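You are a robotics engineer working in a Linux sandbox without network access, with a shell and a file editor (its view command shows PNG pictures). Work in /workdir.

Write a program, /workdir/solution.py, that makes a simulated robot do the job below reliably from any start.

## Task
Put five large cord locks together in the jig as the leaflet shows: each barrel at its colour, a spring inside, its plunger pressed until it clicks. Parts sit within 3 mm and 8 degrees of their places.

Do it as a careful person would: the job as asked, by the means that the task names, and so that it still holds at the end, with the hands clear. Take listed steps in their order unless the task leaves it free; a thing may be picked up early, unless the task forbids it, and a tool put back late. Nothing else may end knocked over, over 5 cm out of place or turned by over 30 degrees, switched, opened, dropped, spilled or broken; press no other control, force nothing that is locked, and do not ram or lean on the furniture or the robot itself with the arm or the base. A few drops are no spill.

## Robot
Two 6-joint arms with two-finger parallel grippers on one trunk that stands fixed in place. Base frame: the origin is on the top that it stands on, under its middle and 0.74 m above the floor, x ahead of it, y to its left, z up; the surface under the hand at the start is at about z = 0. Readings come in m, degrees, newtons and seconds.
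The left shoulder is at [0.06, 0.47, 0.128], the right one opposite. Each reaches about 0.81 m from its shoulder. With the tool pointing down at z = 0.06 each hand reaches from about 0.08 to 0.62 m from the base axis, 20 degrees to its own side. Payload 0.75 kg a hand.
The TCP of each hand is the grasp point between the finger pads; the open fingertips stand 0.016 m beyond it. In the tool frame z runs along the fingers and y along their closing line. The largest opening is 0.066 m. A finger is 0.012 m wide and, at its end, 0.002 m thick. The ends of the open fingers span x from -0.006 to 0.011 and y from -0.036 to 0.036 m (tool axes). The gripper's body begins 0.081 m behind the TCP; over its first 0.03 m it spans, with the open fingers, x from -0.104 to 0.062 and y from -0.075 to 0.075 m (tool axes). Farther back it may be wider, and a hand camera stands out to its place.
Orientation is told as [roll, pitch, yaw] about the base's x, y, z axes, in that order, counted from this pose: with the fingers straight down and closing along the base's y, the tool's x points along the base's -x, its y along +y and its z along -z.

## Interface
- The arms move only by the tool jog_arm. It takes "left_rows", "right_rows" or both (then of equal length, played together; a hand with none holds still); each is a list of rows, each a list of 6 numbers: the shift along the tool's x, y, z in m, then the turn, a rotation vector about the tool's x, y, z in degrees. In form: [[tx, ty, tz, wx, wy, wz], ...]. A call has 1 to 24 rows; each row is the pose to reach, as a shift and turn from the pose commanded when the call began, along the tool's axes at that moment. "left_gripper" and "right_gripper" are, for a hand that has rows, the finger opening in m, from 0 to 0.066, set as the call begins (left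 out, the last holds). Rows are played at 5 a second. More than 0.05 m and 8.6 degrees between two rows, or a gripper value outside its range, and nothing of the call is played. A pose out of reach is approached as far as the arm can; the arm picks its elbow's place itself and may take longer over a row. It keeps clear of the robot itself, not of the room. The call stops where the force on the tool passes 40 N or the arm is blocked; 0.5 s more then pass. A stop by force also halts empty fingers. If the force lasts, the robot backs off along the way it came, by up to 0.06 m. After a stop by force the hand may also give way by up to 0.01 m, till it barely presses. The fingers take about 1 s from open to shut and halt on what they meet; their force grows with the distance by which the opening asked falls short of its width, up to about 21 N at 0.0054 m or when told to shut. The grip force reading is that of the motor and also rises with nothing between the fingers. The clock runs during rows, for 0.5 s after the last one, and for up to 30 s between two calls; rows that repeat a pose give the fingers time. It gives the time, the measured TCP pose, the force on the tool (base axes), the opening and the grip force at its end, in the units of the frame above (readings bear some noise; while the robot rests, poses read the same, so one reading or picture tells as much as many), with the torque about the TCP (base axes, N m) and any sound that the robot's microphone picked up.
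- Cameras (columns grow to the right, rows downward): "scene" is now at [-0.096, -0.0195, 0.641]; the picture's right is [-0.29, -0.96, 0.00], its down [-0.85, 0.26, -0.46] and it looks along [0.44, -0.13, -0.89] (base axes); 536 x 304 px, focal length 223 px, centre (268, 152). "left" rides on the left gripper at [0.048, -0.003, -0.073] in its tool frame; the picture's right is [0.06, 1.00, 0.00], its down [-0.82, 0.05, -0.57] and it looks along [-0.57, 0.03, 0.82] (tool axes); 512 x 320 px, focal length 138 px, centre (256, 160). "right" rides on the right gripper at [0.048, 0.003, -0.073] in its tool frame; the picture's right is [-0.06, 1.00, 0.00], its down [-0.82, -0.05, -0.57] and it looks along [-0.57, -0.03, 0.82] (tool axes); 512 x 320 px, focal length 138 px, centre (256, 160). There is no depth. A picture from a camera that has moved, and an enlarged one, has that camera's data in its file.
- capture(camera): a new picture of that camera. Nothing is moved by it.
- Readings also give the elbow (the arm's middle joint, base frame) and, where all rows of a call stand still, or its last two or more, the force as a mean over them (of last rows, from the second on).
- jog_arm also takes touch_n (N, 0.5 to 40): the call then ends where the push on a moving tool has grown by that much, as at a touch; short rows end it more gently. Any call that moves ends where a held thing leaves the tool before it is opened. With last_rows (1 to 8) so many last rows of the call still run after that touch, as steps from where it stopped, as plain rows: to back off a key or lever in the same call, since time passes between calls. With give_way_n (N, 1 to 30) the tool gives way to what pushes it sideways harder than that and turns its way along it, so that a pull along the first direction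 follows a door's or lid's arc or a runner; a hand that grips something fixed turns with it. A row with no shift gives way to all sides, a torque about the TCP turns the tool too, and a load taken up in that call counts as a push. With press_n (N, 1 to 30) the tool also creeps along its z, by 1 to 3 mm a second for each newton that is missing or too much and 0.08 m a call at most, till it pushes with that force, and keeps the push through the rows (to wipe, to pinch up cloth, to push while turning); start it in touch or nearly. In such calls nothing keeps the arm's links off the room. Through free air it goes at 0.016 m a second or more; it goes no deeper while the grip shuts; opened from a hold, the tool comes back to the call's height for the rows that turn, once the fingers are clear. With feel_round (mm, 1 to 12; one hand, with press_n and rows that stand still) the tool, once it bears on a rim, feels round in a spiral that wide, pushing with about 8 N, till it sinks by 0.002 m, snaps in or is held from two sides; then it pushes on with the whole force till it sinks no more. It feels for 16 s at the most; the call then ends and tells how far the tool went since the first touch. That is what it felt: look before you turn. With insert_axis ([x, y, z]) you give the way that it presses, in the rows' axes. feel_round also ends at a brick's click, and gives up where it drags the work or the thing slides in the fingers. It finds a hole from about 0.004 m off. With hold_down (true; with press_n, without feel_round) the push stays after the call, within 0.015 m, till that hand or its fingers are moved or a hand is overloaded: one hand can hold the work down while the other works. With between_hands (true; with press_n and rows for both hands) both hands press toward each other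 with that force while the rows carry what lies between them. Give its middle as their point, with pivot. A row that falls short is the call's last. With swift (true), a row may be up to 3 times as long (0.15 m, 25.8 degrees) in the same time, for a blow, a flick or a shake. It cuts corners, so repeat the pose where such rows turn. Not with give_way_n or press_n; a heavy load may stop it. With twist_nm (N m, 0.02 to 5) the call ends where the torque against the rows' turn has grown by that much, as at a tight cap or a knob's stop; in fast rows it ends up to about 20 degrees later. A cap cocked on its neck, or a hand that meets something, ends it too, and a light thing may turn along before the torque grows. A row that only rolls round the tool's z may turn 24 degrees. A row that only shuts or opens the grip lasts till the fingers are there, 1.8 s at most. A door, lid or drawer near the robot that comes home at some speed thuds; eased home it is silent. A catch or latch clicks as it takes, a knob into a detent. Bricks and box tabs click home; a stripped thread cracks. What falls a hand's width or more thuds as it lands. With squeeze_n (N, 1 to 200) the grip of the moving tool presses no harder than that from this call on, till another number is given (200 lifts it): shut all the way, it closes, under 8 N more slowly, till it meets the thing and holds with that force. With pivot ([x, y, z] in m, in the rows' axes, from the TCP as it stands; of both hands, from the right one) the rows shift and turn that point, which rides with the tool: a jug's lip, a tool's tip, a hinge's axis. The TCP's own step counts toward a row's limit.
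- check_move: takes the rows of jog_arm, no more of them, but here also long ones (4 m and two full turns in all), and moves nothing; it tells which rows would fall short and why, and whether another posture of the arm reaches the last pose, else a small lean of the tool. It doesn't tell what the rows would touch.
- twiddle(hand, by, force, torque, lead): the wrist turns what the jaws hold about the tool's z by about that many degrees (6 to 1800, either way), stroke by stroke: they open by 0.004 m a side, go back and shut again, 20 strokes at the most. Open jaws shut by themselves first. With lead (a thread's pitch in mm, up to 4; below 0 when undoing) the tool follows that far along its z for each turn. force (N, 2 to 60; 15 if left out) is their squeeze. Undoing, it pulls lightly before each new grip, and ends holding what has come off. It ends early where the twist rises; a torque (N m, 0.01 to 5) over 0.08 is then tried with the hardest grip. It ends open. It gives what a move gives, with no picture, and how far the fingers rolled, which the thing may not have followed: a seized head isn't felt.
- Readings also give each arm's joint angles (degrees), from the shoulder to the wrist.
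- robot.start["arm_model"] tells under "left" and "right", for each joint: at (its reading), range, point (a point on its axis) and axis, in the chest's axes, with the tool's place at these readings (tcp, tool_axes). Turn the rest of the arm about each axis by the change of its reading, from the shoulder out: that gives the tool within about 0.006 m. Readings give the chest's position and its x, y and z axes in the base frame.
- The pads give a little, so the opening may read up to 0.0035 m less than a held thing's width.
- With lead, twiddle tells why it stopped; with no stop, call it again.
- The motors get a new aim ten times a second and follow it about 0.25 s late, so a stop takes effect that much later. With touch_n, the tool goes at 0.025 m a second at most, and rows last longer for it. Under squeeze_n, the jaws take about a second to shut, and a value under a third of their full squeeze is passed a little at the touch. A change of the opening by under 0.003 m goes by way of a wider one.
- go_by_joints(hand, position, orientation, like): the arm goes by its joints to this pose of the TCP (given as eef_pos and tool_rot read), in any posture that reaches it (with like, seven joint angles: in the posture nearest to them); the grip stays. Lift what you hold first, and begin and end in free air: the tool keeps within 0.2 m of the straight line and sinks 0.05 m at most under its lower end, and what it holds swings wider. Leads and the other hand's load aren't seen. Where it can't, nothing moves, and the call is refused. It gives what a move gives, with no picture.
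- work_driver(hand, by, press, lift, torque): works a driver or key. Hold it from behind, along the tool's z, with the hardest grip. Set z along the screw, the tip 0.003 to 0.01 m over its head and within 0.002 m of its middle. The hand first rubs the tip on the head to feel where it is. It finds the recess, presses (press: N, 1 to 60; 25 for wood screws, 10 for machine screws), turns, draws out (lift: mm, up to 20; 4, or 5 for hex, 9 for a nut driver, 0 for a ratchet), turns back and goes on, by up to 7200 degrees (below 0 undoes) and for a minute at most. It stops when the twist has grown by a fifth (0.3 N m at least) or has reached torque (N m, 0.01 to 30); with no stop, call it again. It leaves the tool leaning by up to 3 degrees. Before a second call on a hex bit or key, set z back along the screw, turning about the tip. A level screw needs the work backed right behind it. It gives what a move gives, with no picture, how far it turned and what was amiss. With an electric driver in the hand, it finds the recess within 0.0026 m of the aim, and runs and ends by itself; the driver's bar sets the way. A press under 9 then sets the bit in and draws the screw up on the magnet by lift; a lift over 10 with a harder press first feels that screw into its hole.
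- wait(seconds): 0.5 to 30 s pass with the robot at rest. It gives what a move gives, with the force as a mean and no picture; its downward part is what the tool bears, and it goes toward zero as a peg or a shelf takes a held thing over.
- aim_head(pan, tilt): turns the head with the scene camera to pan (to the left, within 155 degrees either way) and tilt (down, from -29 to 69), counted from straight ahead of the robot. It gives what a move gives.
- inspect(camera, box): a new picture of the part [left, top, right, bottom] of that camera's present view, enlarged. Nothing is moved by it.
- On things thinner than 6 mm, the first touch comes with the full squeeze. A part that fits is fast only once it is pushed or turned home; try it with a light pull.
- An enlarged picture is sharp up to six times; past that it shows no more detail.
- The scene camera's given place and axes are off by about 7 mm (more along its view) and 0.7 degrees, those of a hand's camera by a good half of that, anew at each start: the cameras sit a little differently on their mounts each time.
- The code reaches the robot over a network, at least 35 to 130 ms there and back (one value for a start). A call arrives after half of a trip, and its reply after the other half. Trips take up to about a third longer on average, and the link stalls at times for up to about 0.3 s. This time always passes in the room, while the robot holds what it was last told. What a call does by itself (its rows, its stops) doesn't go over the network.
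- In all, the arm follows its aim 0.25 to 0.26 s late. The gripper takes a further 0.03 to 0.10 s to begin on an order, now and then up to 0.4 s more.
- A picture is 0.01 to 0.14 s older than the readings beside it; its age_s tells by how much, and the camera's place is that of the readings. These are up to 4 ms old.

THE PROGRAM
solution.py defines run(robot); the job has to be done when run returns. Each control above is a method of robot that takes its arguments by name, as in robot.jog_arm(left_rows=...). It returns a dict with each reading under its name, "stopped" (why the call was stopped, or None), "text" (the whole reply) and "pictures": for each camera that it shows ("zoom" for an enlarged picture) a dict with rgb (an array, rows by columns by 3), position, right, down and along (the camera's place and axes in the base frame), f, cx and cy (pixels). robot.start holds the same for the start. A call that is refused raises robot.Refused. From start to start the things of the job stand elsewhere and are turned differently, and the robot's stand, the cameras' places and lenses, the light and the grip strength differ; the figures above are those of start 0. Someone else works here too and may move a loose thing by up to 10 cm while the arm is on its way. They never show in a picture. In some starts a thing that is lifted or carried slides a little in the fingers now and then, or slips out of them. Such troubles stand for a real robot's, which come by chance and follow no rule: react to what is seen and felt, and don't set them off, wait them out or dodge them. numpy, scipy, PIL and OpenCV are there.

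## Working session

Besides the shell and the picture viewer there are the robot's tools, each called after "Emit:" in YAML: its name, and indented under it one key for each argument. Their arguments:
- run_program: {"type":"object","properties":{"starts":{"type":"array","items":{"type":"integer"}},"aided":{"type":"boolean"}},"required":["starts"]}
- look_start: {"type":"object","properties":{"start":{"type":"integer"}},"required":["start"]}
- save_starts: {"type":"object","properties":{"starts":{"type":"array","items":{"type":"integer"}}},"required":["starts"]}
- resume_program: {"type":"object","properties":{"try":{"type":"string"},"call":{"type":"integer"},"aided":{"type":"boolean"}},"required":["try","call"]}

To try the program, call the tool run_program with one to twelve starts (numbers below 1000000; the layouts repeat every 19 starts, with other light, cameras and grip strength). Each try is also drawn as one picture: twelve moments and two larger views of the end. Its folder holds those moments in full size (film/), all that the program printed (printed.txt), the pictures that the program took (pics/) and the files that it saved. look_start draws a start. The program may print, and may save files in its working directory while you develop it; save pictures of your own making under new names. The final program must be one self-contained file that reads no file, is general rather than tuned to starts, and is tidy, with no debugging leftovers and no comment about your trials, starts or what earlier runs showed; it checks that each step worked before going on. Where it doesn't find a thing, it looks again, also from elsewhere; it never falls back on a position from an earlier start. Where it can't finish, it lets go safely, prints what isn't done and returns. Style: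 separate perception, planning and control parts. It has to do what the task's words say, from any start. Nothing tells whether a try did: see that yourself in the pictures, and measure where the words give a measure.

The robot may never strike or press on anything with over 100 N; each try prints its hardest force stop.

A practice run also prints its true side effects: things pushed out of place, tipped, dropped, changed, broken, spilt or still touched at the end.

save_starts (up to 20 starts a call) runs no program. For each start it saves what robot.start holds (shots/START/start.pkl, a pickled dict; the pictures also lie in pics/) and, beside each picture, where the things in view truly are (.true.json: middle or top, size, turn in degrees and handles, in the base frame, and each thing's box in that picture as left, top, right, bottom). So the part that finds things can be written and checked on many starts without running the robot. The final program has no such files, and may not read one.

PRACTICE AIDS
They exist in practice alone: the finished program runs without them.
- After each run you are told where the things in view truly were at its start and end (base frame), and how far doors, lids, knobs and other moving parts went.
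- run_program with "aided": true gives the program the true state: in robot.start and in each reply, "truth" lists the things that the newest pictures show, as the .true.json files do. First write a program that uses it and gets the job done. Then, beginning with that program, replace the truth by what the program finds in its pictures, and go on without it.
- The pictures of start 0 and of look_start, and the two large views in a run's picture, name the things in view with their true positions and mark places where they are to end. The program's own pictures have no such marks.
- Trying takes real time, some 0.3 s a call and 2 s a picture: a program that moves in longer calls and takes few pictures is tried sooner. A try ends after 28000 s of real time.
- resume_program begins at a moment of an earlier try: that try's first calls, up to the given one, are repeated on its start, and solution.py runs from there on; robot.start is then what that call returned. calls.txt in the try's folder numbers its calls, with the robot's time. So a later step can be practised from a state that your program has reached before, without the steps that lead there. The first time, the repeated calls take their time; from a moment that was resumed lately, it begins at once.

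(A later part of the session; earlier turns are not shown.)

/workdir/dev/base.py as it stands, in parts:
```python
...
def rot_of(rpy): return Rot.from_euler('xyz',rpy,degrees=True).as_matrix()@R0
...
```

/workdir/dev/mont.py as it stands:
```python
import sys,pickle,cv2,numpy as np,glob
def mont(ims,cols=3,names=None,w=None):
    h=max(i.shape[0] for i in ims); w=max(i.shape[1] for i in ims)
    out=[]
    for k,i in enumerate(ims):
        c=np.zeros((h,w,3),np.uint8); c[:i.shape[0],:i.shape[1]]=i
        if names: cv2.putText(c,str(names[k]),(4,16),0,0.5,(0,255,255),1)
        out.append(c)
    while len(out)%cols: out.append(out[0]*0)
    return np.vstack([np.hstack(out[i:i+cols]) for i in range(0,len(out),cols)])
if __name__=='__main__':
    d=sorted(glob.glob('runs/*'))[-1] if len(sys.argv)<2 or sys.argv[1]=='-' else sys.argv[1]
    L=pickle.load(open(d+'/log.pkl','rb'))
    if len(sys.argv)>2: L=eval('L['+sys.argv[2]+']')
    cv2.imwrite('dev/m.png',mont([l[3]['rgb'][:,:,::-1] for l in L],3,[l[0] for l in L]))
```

View /workdir/dev/m.png

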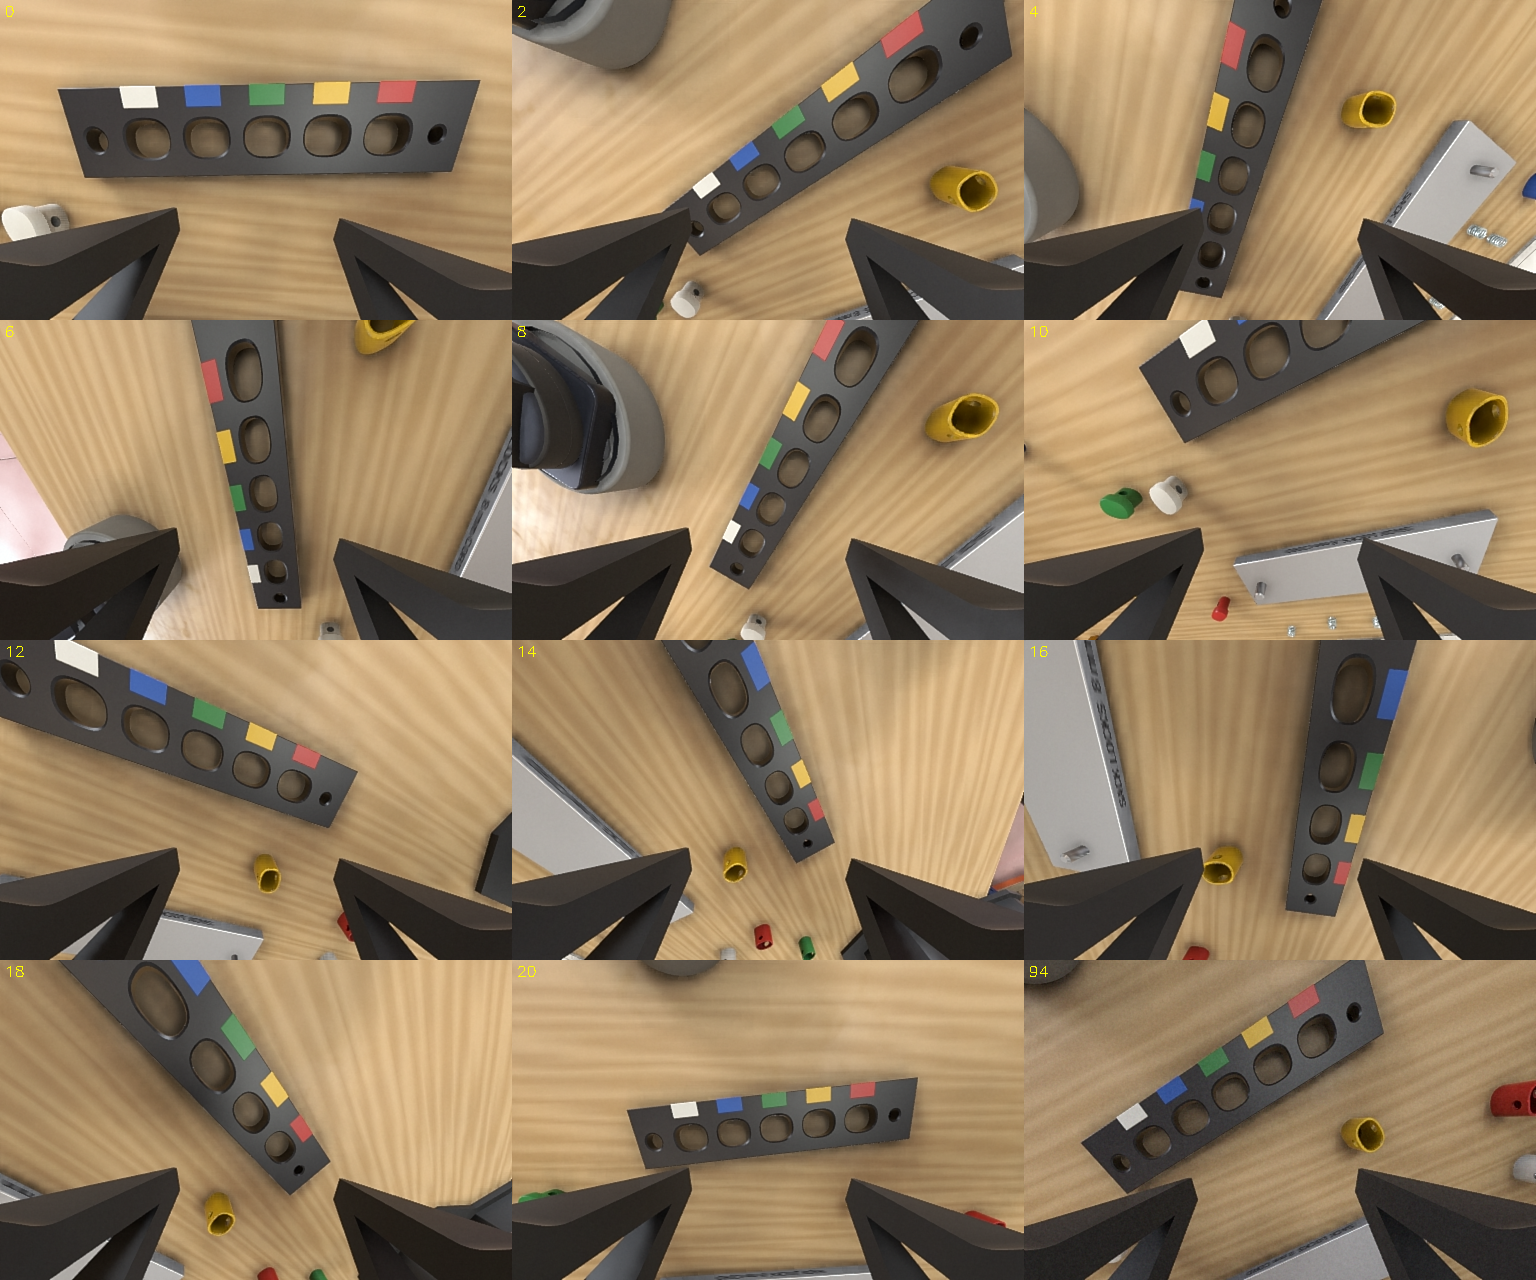

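```bash
cd /workdir; cat > dev/kin.py <<'EOF'
import sys; sys.path.insert(0,'dev')
from base import *
IDX=[0,1,3,4,5,6]
class Kin:
    def __init__(s,start,side):
        m=start['arm_model'][side]; c=np.array(start['chest position'])
        s.q0=np.radians(np.array(m['at'])[IDX]); s.pt=np.array(m['point'])[IDX]+c; s.ax=np.array(m['axis'])[IDX]
        s.ax/=np.linalg.norm(s.ax,axis=1)[:,None]
        s.p0=np.array(m['tcp'])+c; s.R0=Rot.from_matrix(np.array(m['tool_axes']).T).as_matrix()
    def fk(s,q,jac=False):
        R=np.eye(3); t=np.zeros(3); A=[];P=[]
        for i in range(6):
            A.append(R@s.ax[i]); P.append(R@s.pt[i]+t)
            Q=Rot.from_rotvec(s.ax[i]*(q[i]-s.q0[i])).as_matrix()
            t=t+R@(s.pt[i]-Q@s.pt[i]); R=R@Q
        p=R@s.p0+t; Rr=R@s.R0
        if jac:
            A=np.array(A);P=np.array(P)
            return p,Rr,np.vstack([np.cross(A,p-P).T,A.T]),A,P
        return p,Rr
    def ik(s,p,R,q):
        q=q.copy()
        for _ in range(20):
            pp,RR,J,_,_=s.fk(q,True)
            e=np.r_[p-pp,Rot.from_matrix(R@RR.T).as_rotvec()]
            q+=np.linalg.solve(J,e)
            if np.abs(e).max()<1e-8: break
        return q
if __name__=='__main__':
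    np.set_printoptions(precision=2,suppress=True,linewidth=200)
    M,st=pickle.load(open(sys.argv[1]+'/moves.pkl','rb'))
    K={s:Kin(st,s) for s in ('left','right')}
    for s,p,R,r in M[:int(sys.argv[2])]:
        q=np.radians(np.array(r[s+'_joint angles'])[IDX]); k=K[s]
        pm=np.array(r[s+'_eef_pos']); Rm=rot_of(r[s+'_tool_rot'])
        pf,Rf,J,_,_=k.fk(q,True); qm=k.ik(pm,Rm,q); qc=k.ik(p,R,q)
        tau=J.T@np.r_[r[s+'_wrist_force'],r[s+'_moment']]
        print(s[0],'fkerr',(pf-pm)*1000,'q',np.degrees(qm),'cmd-q',np.degrees(qc-qm),'tau',tau)
EOF
python3 dev/kin.py runs/007_start1 93
```

```text
l fkerr [0.21 0.41 0.45] q [70.23 36.83 62.27  9.43 85.14 68.97] cmd-q [-0.12  0.61 -0.85  0.71  0.08 -0.14] tau [ 0.5   0.11  2.02 -0.02  1.85 -0.02]
l fkerr [ 0.29 -0.09 -0.06] q [77.5  37.58 52.53 -6.13 96.12 60.91] cmd-q [-0.18 -0.09  0.05  0.41 -0.37 -0.43] tau [-0.61  1.11  3.53  0.03  2.76  0.01]
l fkerr [ 0.13 -0.21 -0.15] q [75.29 39.17 54.03  6.94 88.94 42.19] cmd-q [-0.21  0.01  0.34  0.75  0.01 -0.55] tau [ 0.12 -1.66 -1.51  0.09 -0.43 -0.03]
l fkerr [ 0.32  0.32 -0.1 ] q [75.16 23.83 74.04  3.56 75.11 23.94] cmd-q [-0.14 -1.06 -0.25  0.64  0.25 -0.1 ] tau [-0.26 -0.36 -3.13 -0.02 -2.23  0.02]
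l fkerr [ 0.15  0.1  -0.08] q [81.21 36.85 55.19 -9.87 96.19 13.75] cmd-q [-0.13  0.13 -0.4   0.44 -0.01 -0.27] tau [-0.29  1.07  3.16  0.17  2.3  -0.02]
l fkerr [0.61 0.05 0.39] q [77.95 29.75 65.29 -0.47 77.04 -5.34] cmd-q [-0.2  -1.46  0.58  0.98 -0.36 -0.34] tau [ 0.44  0.24 -2.37  0.06 -2.11 -0.03]
l fkerr [ 0.67  0.33 -0.19] q [ 73.76  34.69  59.29   8.87  91.56 -26.29] cmd-q [-0.18  0.36 -0.52  0.69  0.22 -0.29] tau [ 0.06  1.3   3.41 -0.32  2.37  0.02]
l fkerr [-0.05  0.21 -0.15] q [78.8  32.35 58.49 -2.61 84.66 -1.1 ] cmd-q [-0.08 -1.5   0.33  0.5  -0.07 -0.02] tau [-0.05  0.07 -2.14 -0.04 -1.91  0.  ]
l fkerr [0.01 0.11 0.03] q [74.42 41.87 44.45  9.24 99.02 15.79] cmd-q [-0.26  0.02  0.03  0.96 -0.12  0.  ] tau [0.58 0.58 1.32 0.03 1.11 0.  ]
l fkerr [-0.1  -0.06  0.04] q [72.98 32.42 57.37  0.33 79.04 32.18] cmd-q [-0.18 -1.29  0.37  0.55 -0.29 -0.17] tau [-0.02 -0.04 -1.96  0.06 -1.82  0.  ]
l fkerr [ 0.18 -0.07  0.7 ] q [75.09 31.65 61.93 -7.04 76.21 55.37] cmd-q [ 0.06 -1.06 -0.11  0.37  0.23  0.11] tau [ 0.17 -0.51 -3.09 -0.04 -2.43 -0.03]
l fkerr [ 0.52  0.22 -0.49] q [72.93 28.24 67.01  4.49 80.06 72.33] cmd-q [-0.2  -1.25  0.26  0.84  0.16 -0.1 ] tau [-0.02 -0.52 -3.08  0.01 -2.5  -0.01]
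l fkerr [-0.26  0.21 -0.28] q [75.07 31.34 62.97 -1.6  95.37 95.12] cmd-q [-0.08  0.23 -0.59  0.64  0.28 -0.03] tau [-0.26  0.94  3.06  0.06  2.04 -0.02]
l fkerr [-0.15  0.    0.31] q [ 70.29  34.33  57.81  10.59  92.47 109.29] cmd-q [-0.17  0.17 -0.17  0.8  -0.38  0.14] tau [ 0.15  0.96  2.97 -0.3   2.39 -0.05]
l fkerr [-0.18  0.06 -0.02] q [ 77.67  39.3   45.18  -1.57 108.48 137.91] cmd-q [-0.17  0.16 -0.51  0.4   0.43  0.03] tau [-0.19  0.23  1.69  0.01  1.59 -0.02]
l fkerr [ 0.2  -0.14 -0.39] q [ 76.82  35.83  59.65   0.49  94.71 156.74] cmd-q [-0.34 -1.5   0.51  0.68 -0.34  0.01] tau [-0.03 -0.79 -3.38 -0.04 -2.53  0.02]
l fkerr [0.31 0.47 0.05] q [ 78.76  23.85  79.64  -6.54  76.87 175.26] cmd-q [ 1.49 -4.21  6.02 -3.44 -5.11  8.09] tau [ 0.35 -0.33 -3.1   0.06 -2.13  0.  ]
l fkerr [-0.1   0.11  0.15] q [ 72.6   33.1   57.12  10.98  95.64 147.78] cmd-q [ 0.56 -5.83  9.5  -1.66 -8.36  4.55] tau [ 0.45  0.98  2.84 -0.17  2.06 -0.  ]
l fkerr [-0.07  0.23 -0.23] q [ 75.    38.71  55.58   3.91 102.77 123.94] cmd-q [ 0.29 -5.02  8.45 -1.19 -7.4   5.22] tau [ 0.34  1.24  2.5   0.13  1.51 -0.02]
l fkerr [0.72 0.08 0.02] q [76.25 40.09 50.82 -5.73 98.91 97.46] cmd-q [ 0.55 -5.72  9.12 -1.75 -6.51  6.46] tau [ 0.32  0.03 -0.07  0.21  0.03 -0.02]
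l fkerr [0.36 0.17 0.3 ] q [ 72.84  44.63  39.01   8.8  105.17  69.45] cmd-q [ 0.03 -7.73 13.03 -1.56 -9.72  3.65] tau [0.95 1.49 3.12 0.06 2.59 0.05]
l fkerr [0.05 0.24 0.28] q [56.64 26.13 69.9   1.16 89.35 51.5 ] cmd-q [ 0.19 -8.87 11.88 -1.12 -8.36  5.28] tau [ 0.14 -0.12 -1.99  0.16 -1.46 -0.  ]
l fkerr [ 0.14 -0.05  0.14] q [56.63 26.14 69.87  1.16 89.37 51.49] cmd-q [-0.02 -8.67 11.6  -1.12 -8.28  5.07] tau [-0.12  1.11  1.14 -0.02  0.39 -0.  ]
l fkerr [-0.03 -0.27 -0.09] q [56.39 26.07 69.63  1.17 89.33 51.27] cmd-q [ 0.   -8.39 11.51 -1.13 -8.12  5.07] tau [0.36 1.42 2.06 0.19 0.86 0.02]
l fkerr [-0.33 -0.09 -0.17] q [56.27 26.1  69.07  1.18 89.51 51.07] cmd-q [-0.09 -8.19 11.74 -1.14 -8.19  5.06] tau [ 0.17  0.86  2.51  0.14  1.49 -0.  ]
l fkerr [0.41 0.57 0.15] q [56.16 26.18 68.6   1.16 89.75 50.97] cmd-q [-0.19 -8.06 11.88 -1.12 -8.33  4.95] tau [-0.28  1.08  2.81 -0.08  1.68 -0.01]
l fkerr [0.62 0.38 0.34] q [55.98 26.3  68.27  1.13 89.83 50.8 ] cmd-q [-0.22 -7.95 11.87 -1.09 -8.29  4.91] tau [0.53 0.82 3.03 0.27 1.99 0.  ]
l fkerr [0.52 0.48 0.34] q [55.97 26.33 68.22  1.13 89.85 50.79] cmd-q [-0.   -8.2  12.26 -1.09 -8.43  5.12] tau [ 0.35 -0.25 -0.52  0.2  -0.21 -0.01]
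l fkerr [ 0.7   0.08 -0.15] q [56.06 26.32 68.5   1.13 89.58 50.88] cmd-q [ 0.12 -8.42 12.31 -1.1  -8.26  5.25] tau [-0.6  -1.02 -1.87 -0.22 -0.89 -0.01]
l fkerr [ 0.49  0.13 -0.34] q [56.23 26.3  68.69  1.16 89.54 51.04] cmd-q [ 0.17 -8.62 12.45 -1.12 -8.34  5.3 ] tau [-0.05 -1.38 -2.37  0.04 -1.15 -0.  ]
l fkerr [ 0.32  0.28 -0.43] q [56.43 26.32 69.15  1.15 89.42 51.32] cmd-q [ 0.18 -8.85 12.32 -1.12 -8.33  5.24] tau [-0.32 -0.26 -2.08 -0.07 -1.48  0.04]
l fkerr [0.19 0.19 0.38] q [56.63 26.29 69.39  1.11 89.28 51.51] cmd-q [ 0.2  -9.03 12.4  -1.07 -8.3   5.26] tau [ 0.49 -0.44 -2.7   0.32 -1.89 -0.  ]
l fkerr [ 0.28  0.44 -0.02] q [56.86 26.28 69.92  1.1  89.11 51.72] cmd-q [ 0.19 -9.24 12.18 -1.06 -8.23  5.27] tau [-0.25 -0.49 -3.07 -0.06 -2.15 -0.02]
l fkerr [ 0.3   0.13 -0.09] q [57.03 25.82 70.71  1.12 88.78 51.88] cmd-q [ 0.23 -8.99 11.71 -1.08 -8.01  5.33] tau [ 0.2  -0.14 -3.14  0.13 -2.4  -0.03]
l fkerr [-0.03  0.07 -0.49] q [57.18 25.73 70.81  1.14 88.76 52.13] cmd-q [ 0.3  -9.11 11.92 -1.1  -8.09  5.3 ] tau [-0.59 -0.34 -3.21 -0.24 -2.35 -0.04]
l fkerr [ 0.33  0.33 -0.13] q [57.36 25.41 71.26  1.09 88.71 52.21] cmd-q [ 0.34 -9.   11.78 -1.05 -8.14  5.44] tau [-0.27 -0.24 -3.05 -0.06 -2.23  0.01]
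l fkerr [0.24 0.09 0.27] q [57.63 25.16 71.67  1.11 88.56 52.47] cmd-q [ 0.3  -8.95 11.68 -1.07 -8.08  5.4 ] tau [ 0.02 -0.6  -3.47  0.07 -2.38 -0.03]
l fkerr [0.38 0.02 0.29] q [57.83 24.93 72.02  1.13 88.43 52.67] cmd-q [ 0.32 -8.93 11.63 -1.09 -8.05  5.43] tau [-0.14  0.01 -2.74 -0.04 -2.11 -0.02]
l fkerr [ 0.33  0.06 -0.  ] q [58.03 24.42 72.72  1.13 88.09 52.87] cmd-q [ 0.35 -8.63 11.23 -1.09 -7.81  5.45] tau [-0.28 -0.15 -2.94 -0.16 -2.17 -0.03]
l fkerr [0.1  0.22 0.21] q [58.02 24.39 72.76  1.12 88.09 52.76] cmd-q [ 0.13 -8.39 10.89 -1.08 -7.71  5.34] tau [ 0.23  0.49 -0.98  0.09 -0.99  0.01]
l fkerr [ 0.6  -0.13  0.29] q [57.82 24.36 72.63  1.17 88.17 52.67] cmd-q [ 0.1  -8.15 10.72 -1.13 -7.69  5.21] tau [-0.09  1.27  1.87 -0.07  0.72 -0.03]
l fkerr [-0.   -0.06 -0.12] q [57.68 24.4  72.38  1.14 88.24 52.53] cmd-q [ 0.03 -7.99 10.66 -1.1  -7.66  5.12] tau [-0.09  1.06  1.79 -0.03  0.78  0.02]
l fkerr [ 0.11  0.01 -0.09] q [57.49 24.36 71.85  1.15 88.46 52.37] cmd-q [-0.01 -7.74 10.89 -1.11 -7.78  5.06] tau [-0.22  1.06  2.28 -0.05  1.19  0.05]
l fkerr [ 0.62  0.38 -0.26] q [57.29 24.48 71.08  1.1  88.83 52.19] cmd-q [-0.03 -7.65 11.34 -1.06 -8.05  5.02] tau [-0.15  1.2   3.13 -0.09  1.82  0.01]
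l fkerr [ 0.18 -0.03  0.44] q [57.1  24.59 70.9   1.14 88.82 52.  ] cmd-q [-0.05 -7.55 11.2  -1.1  -7.94  4.99] tau [0.22 0.64 2.99 0.11 1.98 0.01]
l fkerr [0.14 0.34 0.44] q [56.93 24.67 70.78  1.13 88.87 51.83] cmd-q [-0.02 -7.95 11.81 -1.09 -8.14  5.02] tau [ 0.29  0.02  0.2   0.15  0.18 -0.01]
l fkerr [0.23 0.63 0.21] q [56.76 24.63 71.09  1.12 88.6  51.66] cmd-q [ 0.   -8.24 11.99 -1.08 -8.03  5.05] tau [-0.11 -1.07 -1.97  0.03 -0.94  0.01]
l fkerr [-0.09 -0.08  0.61] q [56.57 24.64 71.55  1.14 88.55 51.34] cmd-q [ 0.05 -8.58 12.   -1.1  -8.14  5.22] tau [ 0.01 -0.59 -2.59  0.11 -1.69  0.02]
l fkerr [0.23 0.31 0.2 ] q [56.54 24.64 72.08  1.11 88.39 51.3 ] cmd-q [-0.07 -8.9  11.95 -1.07 -8.13  5.12] tau [-0.13 -0.1  -2.7   0.   -2.01 -0.03]
l fkerr [ 0.55  0.41 -0.19] q [56.27 24.5  72.67  1.12 88.22 51.11] cmd-q [ 0.05 -9.08 11.83 -1.09 -8.11  5.16] tau [ 0.08 -0.42 -3.07  0.17 -2.15  0.02]
l fkerr [-0.23  0.1  -0.18] q [56.08 24.13 73.21  1.11 88.05 50.92] cmd-q [ 0.1  -9.04 11.76 -1.07 -8.09  5.21] tau [ 0.12 -0.38 -3.22  0.13 -2.26 -0.01]
l fkerr [-0.23  0.1  -0.28] q [56.08 24.13 73.19  1.11 88.07 50.92] cmd-q [ 0.25 -8.71 11.31 -1.07 -7.96  5.36] tau [ 0.12  0.61 -0.    0.11 -0.39 -0.03]
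l fkerr [ 0.54  0.02 -0.1 ] q [56.25 24.   73.34  1.11 87.91 51.09] cmd-q [ 0.22 -8.26 10.69 -1.07 -7.65  5.32] tau [-0.37  1.54  1.76 -0.12  0.56 -0.01]
l fkerr [ 0.52  0.06 -0.42] q [56.34 24.03 72.73  1.15 88.13 51.2 ] cmd-q [ 0.28 -7.97 10.83 -1.11 -7.72  5.36] tau [-0.05  1.15  2.07 -0.03  0.94 -0.02]
l fkerr [ 0.69  0.21 -0.21] q [56.48 24.06 72.23  1.12 88.32 51.26] cmd-q [ 0.28 -7.67 10.84 -1.08 -7.75  5.45] tau [-0.12  1.51  3.13 -0.04  1.6  -0.01]
l fkerr [-0.04 -0.19  0.3 ] q [56.67 24.32 71.63  1.13 88.51 51.56] cmd-q [ 0.23 -7.61 10.97 -1.09 -7.79  5.29] tau [-0.24  1.18  2.99 -0.13  1.71 -0.  ]
l fkerr [0.18 0.35 0.23] q [56.86 24.64 70.97  1.06 88.78 51.76] cmd-q [ 0.19 -7.6  11.13 -1.02 -7.9   5.23] tau [0.21 0.52 2.81 0.09 1.97 0.01]
l fkerr [-0.05  0.05 -0.29] q [56.98 24.84 70.63  1.13 88.84 51.89] cmd-q [ 0.2  -7.47 10.98 -1.1  -7.79  5.25] tau [-0.01  0.86  2.97 -0.04  1.86 -0.02]
l fkerr [ 0.17 -0.04  0.38] q [57.12 25.35 69.9   1.08 89.14 52.03] cmd-q [ 0.21 -7.65 11.22 -1.04 -7.93  5.24] tau [-0.18  0.38  2.45 -0.1   1.71 -0.01]
l fkerr [0.27 0.02 0.23] q [57.14 25.77 69.4   1.08 89.23 52.05] cmd-q [ 0.33 -7.73 11.22 -1.05 -7.85  5.37] tau [-0.03  0.98  2.98 -0.01  1.84 -0.02]
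l fkerr [-0.02  0.2  -0.2 ] q [57.31 26.22 68.52  1.1  89.64 52.23] cmd-q [ 0.29 -7.86 11.59 -1.06 -8.09  5.32] tau [-0.24  0.98  3.17 -0.14  2.02 -0.03]
l fkerr [ 0.39  0.36 -0.15] q [57.46 26.5  68.16  1.11 89.72 52.38] cmd-q [ 0.28 -7.8  11.44 -1.07 -8.    5.31] tau [-0.18  1.02  2.95 -0.13  1.83 -0.02]
l fkerr [ 0.5   0.07 -0.66] q [57.75 26.63 67.79  1.12 89.96 52.57] cmd-q [ 0.13 -7.58 11.3  -1.08 -8.07  5.25] tau [-0.22  0.93  3.16 -0.18  2.06 -0.02]
l fkerr [ 0.42  0.13 -0.14] q [57.74 26.66 67.74  1.12 89.98 52.57] cmd-q [-0.   -7.95 11.86 -1.08 -8.26  5.12] tau [-0.25  0.49  0.73 -0.15  0.29 -0.01]
l fkerr [ 0.16 -0.14 -0.28] q [57.69 26.59 68.23  1.14 89.71 52.5 ] cmd-q [-0.09 -8.22 11.89 -1.1  -8.16  5.05] tau [ 0.05  0.1  -0.49  0.01 -0.49  0.01]
l fkerr [ 0.31  0.13 -0.38] q [57.54 26.63 68.43  1.09 89.68 52.45] cmd-q [-0.08 -8.6  12.19 -1.05 -8.3   4.97] tau [-0.37 -0.6  -2.27 -0.11 -1.48  0.01]
l fkerr [ 0.1   0.29 -0.49] q [57.45 26.66 68.97  1.06 89.48 52.33] cmd-q [-0.12 -8.95 12.15 -1.02 -8.27  4.95] tau [-0.32 -0.29 -3.05 -0.09 -2.29  0.01]
l fkerr [ 0.38 -0.06  0.21] q [57.22 26.56 69.51  1.13 89.24 52.08] cmd-q [-0.03 -9.18 12.1  -1.1  -8.19  5.05] tau [-0.28 -0.25 -3.27 -0.08 -2.46  0.01]
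l fkerr [-0.06  0.18 -0.04] q [57.12 26.23 70.14  1.06 89.02 51.98] cmd-q [-0.07 -9.19 11.96 -1.02 -8.13  5.02] tau [-0.22 -0.23 -3.24 -0.05 -2.44  0.02]
l fkerr [-0.05 -0.03 -0.2 ] q [57.08 26.16 70.23  1.14 89.07 51.92] cmd-q [-0.03 -9.18 11.58 -1.1  -7.83  5.07] tau [ 0.11  0.82 -1.06  0.05 -1.45  0.02]
l fkerr [-0.23  0.27  0.25] q [57.1  26.06 70.15  1.1  89.46 51.94] cmd-q [-0.05 -9.14 11.36 -1.06 -7.86  5.05] tau [-0.14  1.07 -0.37 -0.04 -0.98 -0.  ]
l fkerr [ 0.02  0.   -0.06] q [57.12 25.99 70.11  1.05 89.79 51.96] cmd-q [-0.08 -9.12 11.1  -1.01 -7.84  5.03] tau [ 0.25  2.18  1.19  0.11 -0.29 -0.02]
l fkerr [-0.1  -0.29 -0.28] q [57.07 25.93 69.46  1.09 90.28 51.94] cmd-q [-0.03 -9.12 11.45 -1.05 -7.97  5.06] tau [ 0.47  2.22  1.45  0.21 -0.12  0.  ]
l fkerr [ 0.16 -0.18  0.39] q [57.11 25.91 69.17  1.1  90.59 51.97] cmd-q [-0.06 -9.15 11.43 -1.06 -7.92  5.02] tau [ 0.09  1.82  1.41  0.02  0.08 -0.  ]
l fkerr [-0.17 -0.19  0.16] q [57.07 25.94 68.77  1.09 90.96 51.95] cmd-q [-0.03 -9.23 11.52 -1.05 -7.93  5.05] tau [-0.27  2.07  1.48 -0.13 -0.01 -0.  ]
l fkerr [-0.16 -0.32  0.15] q [57.07 25.88 68.75  1.08 90.89 51.95] cmd-q [-0.03 -9.13 11.84 -1.04 -8.22  5.04] tau [ 0.11  1.47  0.82  0.05 -0.1  -0.01]
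l fkerr [-0.27 -0.01 -0.29] q [57.09 25.92 68.62  1.06 90.86 51.98] cmd-q [-0.04 -9.11 12.29 -1.02 -8.54  5.01] tau [ 0.03  0.43 -0.69  0.03 -0.71  0.03]
l fkerr [ 0.37 -0.14 -0.21] q [57.04 25.85 68.74  1.08 90.44 51.94] cmd-q [ 0.01 -8.99 12.47 -1.04 -8.48  5.06] tau [ 0.53 -0.58 -2.2   0.3  -1.41  0.01]
l fkerr [0.45 0.14 0.28] q [57.04 25.79 69.18  1.13 89.85 51.94] cmd-q [ 0.   -8.87 12.34 -1.09 -8.25  5.05] tau [ 0.12 -0.82 -2.57  0.08 -1.59  0.03]
l fkerr [ 0.01  0.07 -0.02] q [57.02 25.81 69.69  1.06 89.4  51.91] cmd-q [ 0.03 -8.83 12.12 -1.03 -8.16  5.08] tau [ 0.19 -0.32 -2.22  0.13 -1.55  0.01]
l fkerr [0.29 0.15 0.4 ] q [57.02 25.84 70.11  1.14 89.   51.9 ] cmd-q [ 0.03 -8.8  11.99 -1.1  -8.11  5.1 ] tau [-0.08 -0.33 -2.45  0.   -1.74 -0.01]
l fkerr [ 0.1  -0.01  0.24] q [57.02 25.78 70.47  1.06 88.64 51.9 ] cmd-q [ 0.02 -8.68 11.93 -1.03 -8.11  5.09] tau [-0.09 -0.54 -2.5   0.01 -1.63  0.03]
l fkerr [ 0.12  0.18 -0.25] q [57.03 25.84 70.9   1.08 88.3  51.89] cmd-q [ 0.02 -8.66 11.79 -1.04 -8.13  5.1 ] tau [-0.21 -0.8  -2.65 -0.1  -1.63 -0.  ]
l fkerr [ 0.31 -0.06  0.16] q [57.04 25.75 71.41  1.07 87.73 51.9 ] cmd-q [ 0.   -8.51 11.56 -1.03 -7.91  5.09] tau [-0.15 -0.42 -2.58 -0.05 -1.77 -0.03]
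l fkerr [ 0.    0.21 -0.1 ] q [57.03 25.83 71.53  1.07 87.53 51.88] cmd-q [ 0.02 -8.52 11.72 -1.03 -8.06  5.11] tau [-0.23 -0.22 -2.28 -0.04 -1.63  0.03]
l fkerr [ 0.02  0.23 -0.47] q [57.04 25.79 71.72  1.05 87.24 51.9 ] cmd-q [ 0.01 -8.4  11.81 -1.01 -8.13  5.09] tau [ 0.12 -0.77 -2.43  0.06 -1.47 -0.01]
l fkerr [ 0.09 -0.01  0.26] q [57.   25.71 72.44  1.13 86.67 51.84] cmd-q [ 0.05 -8.24 11.36 -1.09 -7.9   5.16] tau [ 0.22 -0.67 -2.57  0.15 -1.61  0.02]
l fkerr [ 0.09 -0.11  0.26] q [56.99 25.69 72.47  1.13 86.65 51.83] cmd-q [ 0.06 -8.3  11.06 -1.09 -7.54  5.16] tau [-0.05 -0.03 -1.4   0.   -1.26 -0.  ]
l fkerr [-0.16  0.35 -0.19] q [57.03 25.74 72.3   1.04 87.21 51.87] cmd-q [ 0.01 -8.43 10.95 -1.   -7.75  5.13] tau [ 0.41  1.57  1.38  0.2   0.16 -0.04]
l fkerr [-0.11  0.18 -0.13] q [57.02 25.73 72.22  1.05 87.44 51.85] cmd-q [ 0.03 -8.49 10.75 -1.02 -7.62  5.14] tau [-0.03  1.3   1.46 -0.04  0.38  0.01]
l fkerr [ 0.09  0.18 -0.14] q [57.04 25.71 71.75  1.06 87.93 51.88] cmd-q [ 0.01 -8.54 10.93 -1.02 -7.75  5.12] tau [ 0.1   1.2   0.68  0.06 -0.19 -0.01]
l fkerr [ 0.    0.   -0.35] q [56.99 25.65 71.5   1.13 88.3  51.82] cmd-q [ 0.06 -8.55 10.89 -1.09 -7.77  5.17] tau [-0.11  1.5   1.65 -0.07  0.45  0.01]
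l fkerr [-0.12 -0.1   0.23] q [56.99 25.63 71.3   1.07 88.6  51.83] cmd-q [ 0.05 -8.58 10.8  -1.03 -7.72  5.16] tau [0.08 1.66 1.31 0.06 0.03 0.04]
```

```bash
cd /workdir; python3 - <<'EOF'
import sys; sys.path.insert(0,'dev')
from mont import *
A=pickle.load(open('runs/005_start1/log.pkl','rb')); B=pickle.load(open('runs/006_start1/log.pkl','rb'))
def c(l,x0,y0,x1,y1,s): return cv2.resize(l[3]['rgb'][y0:y1,x0:x1,::-1],None,fx=s,fy=s,interpolation=cv2.INTER_CUBIC)
Z=[l for l in B if l[2] is not None]
ims=[c(A[1],90,0,300,210,3.6),c(A[3],80,55,290,265,3.6),c(Z[1],30,0,290,230,2.9),c(A[12],180,70,390,280,3.6)]
cv2.imwrite('dev/m.png',mont(ims,2))
EOF
```

```text
(no output)
```

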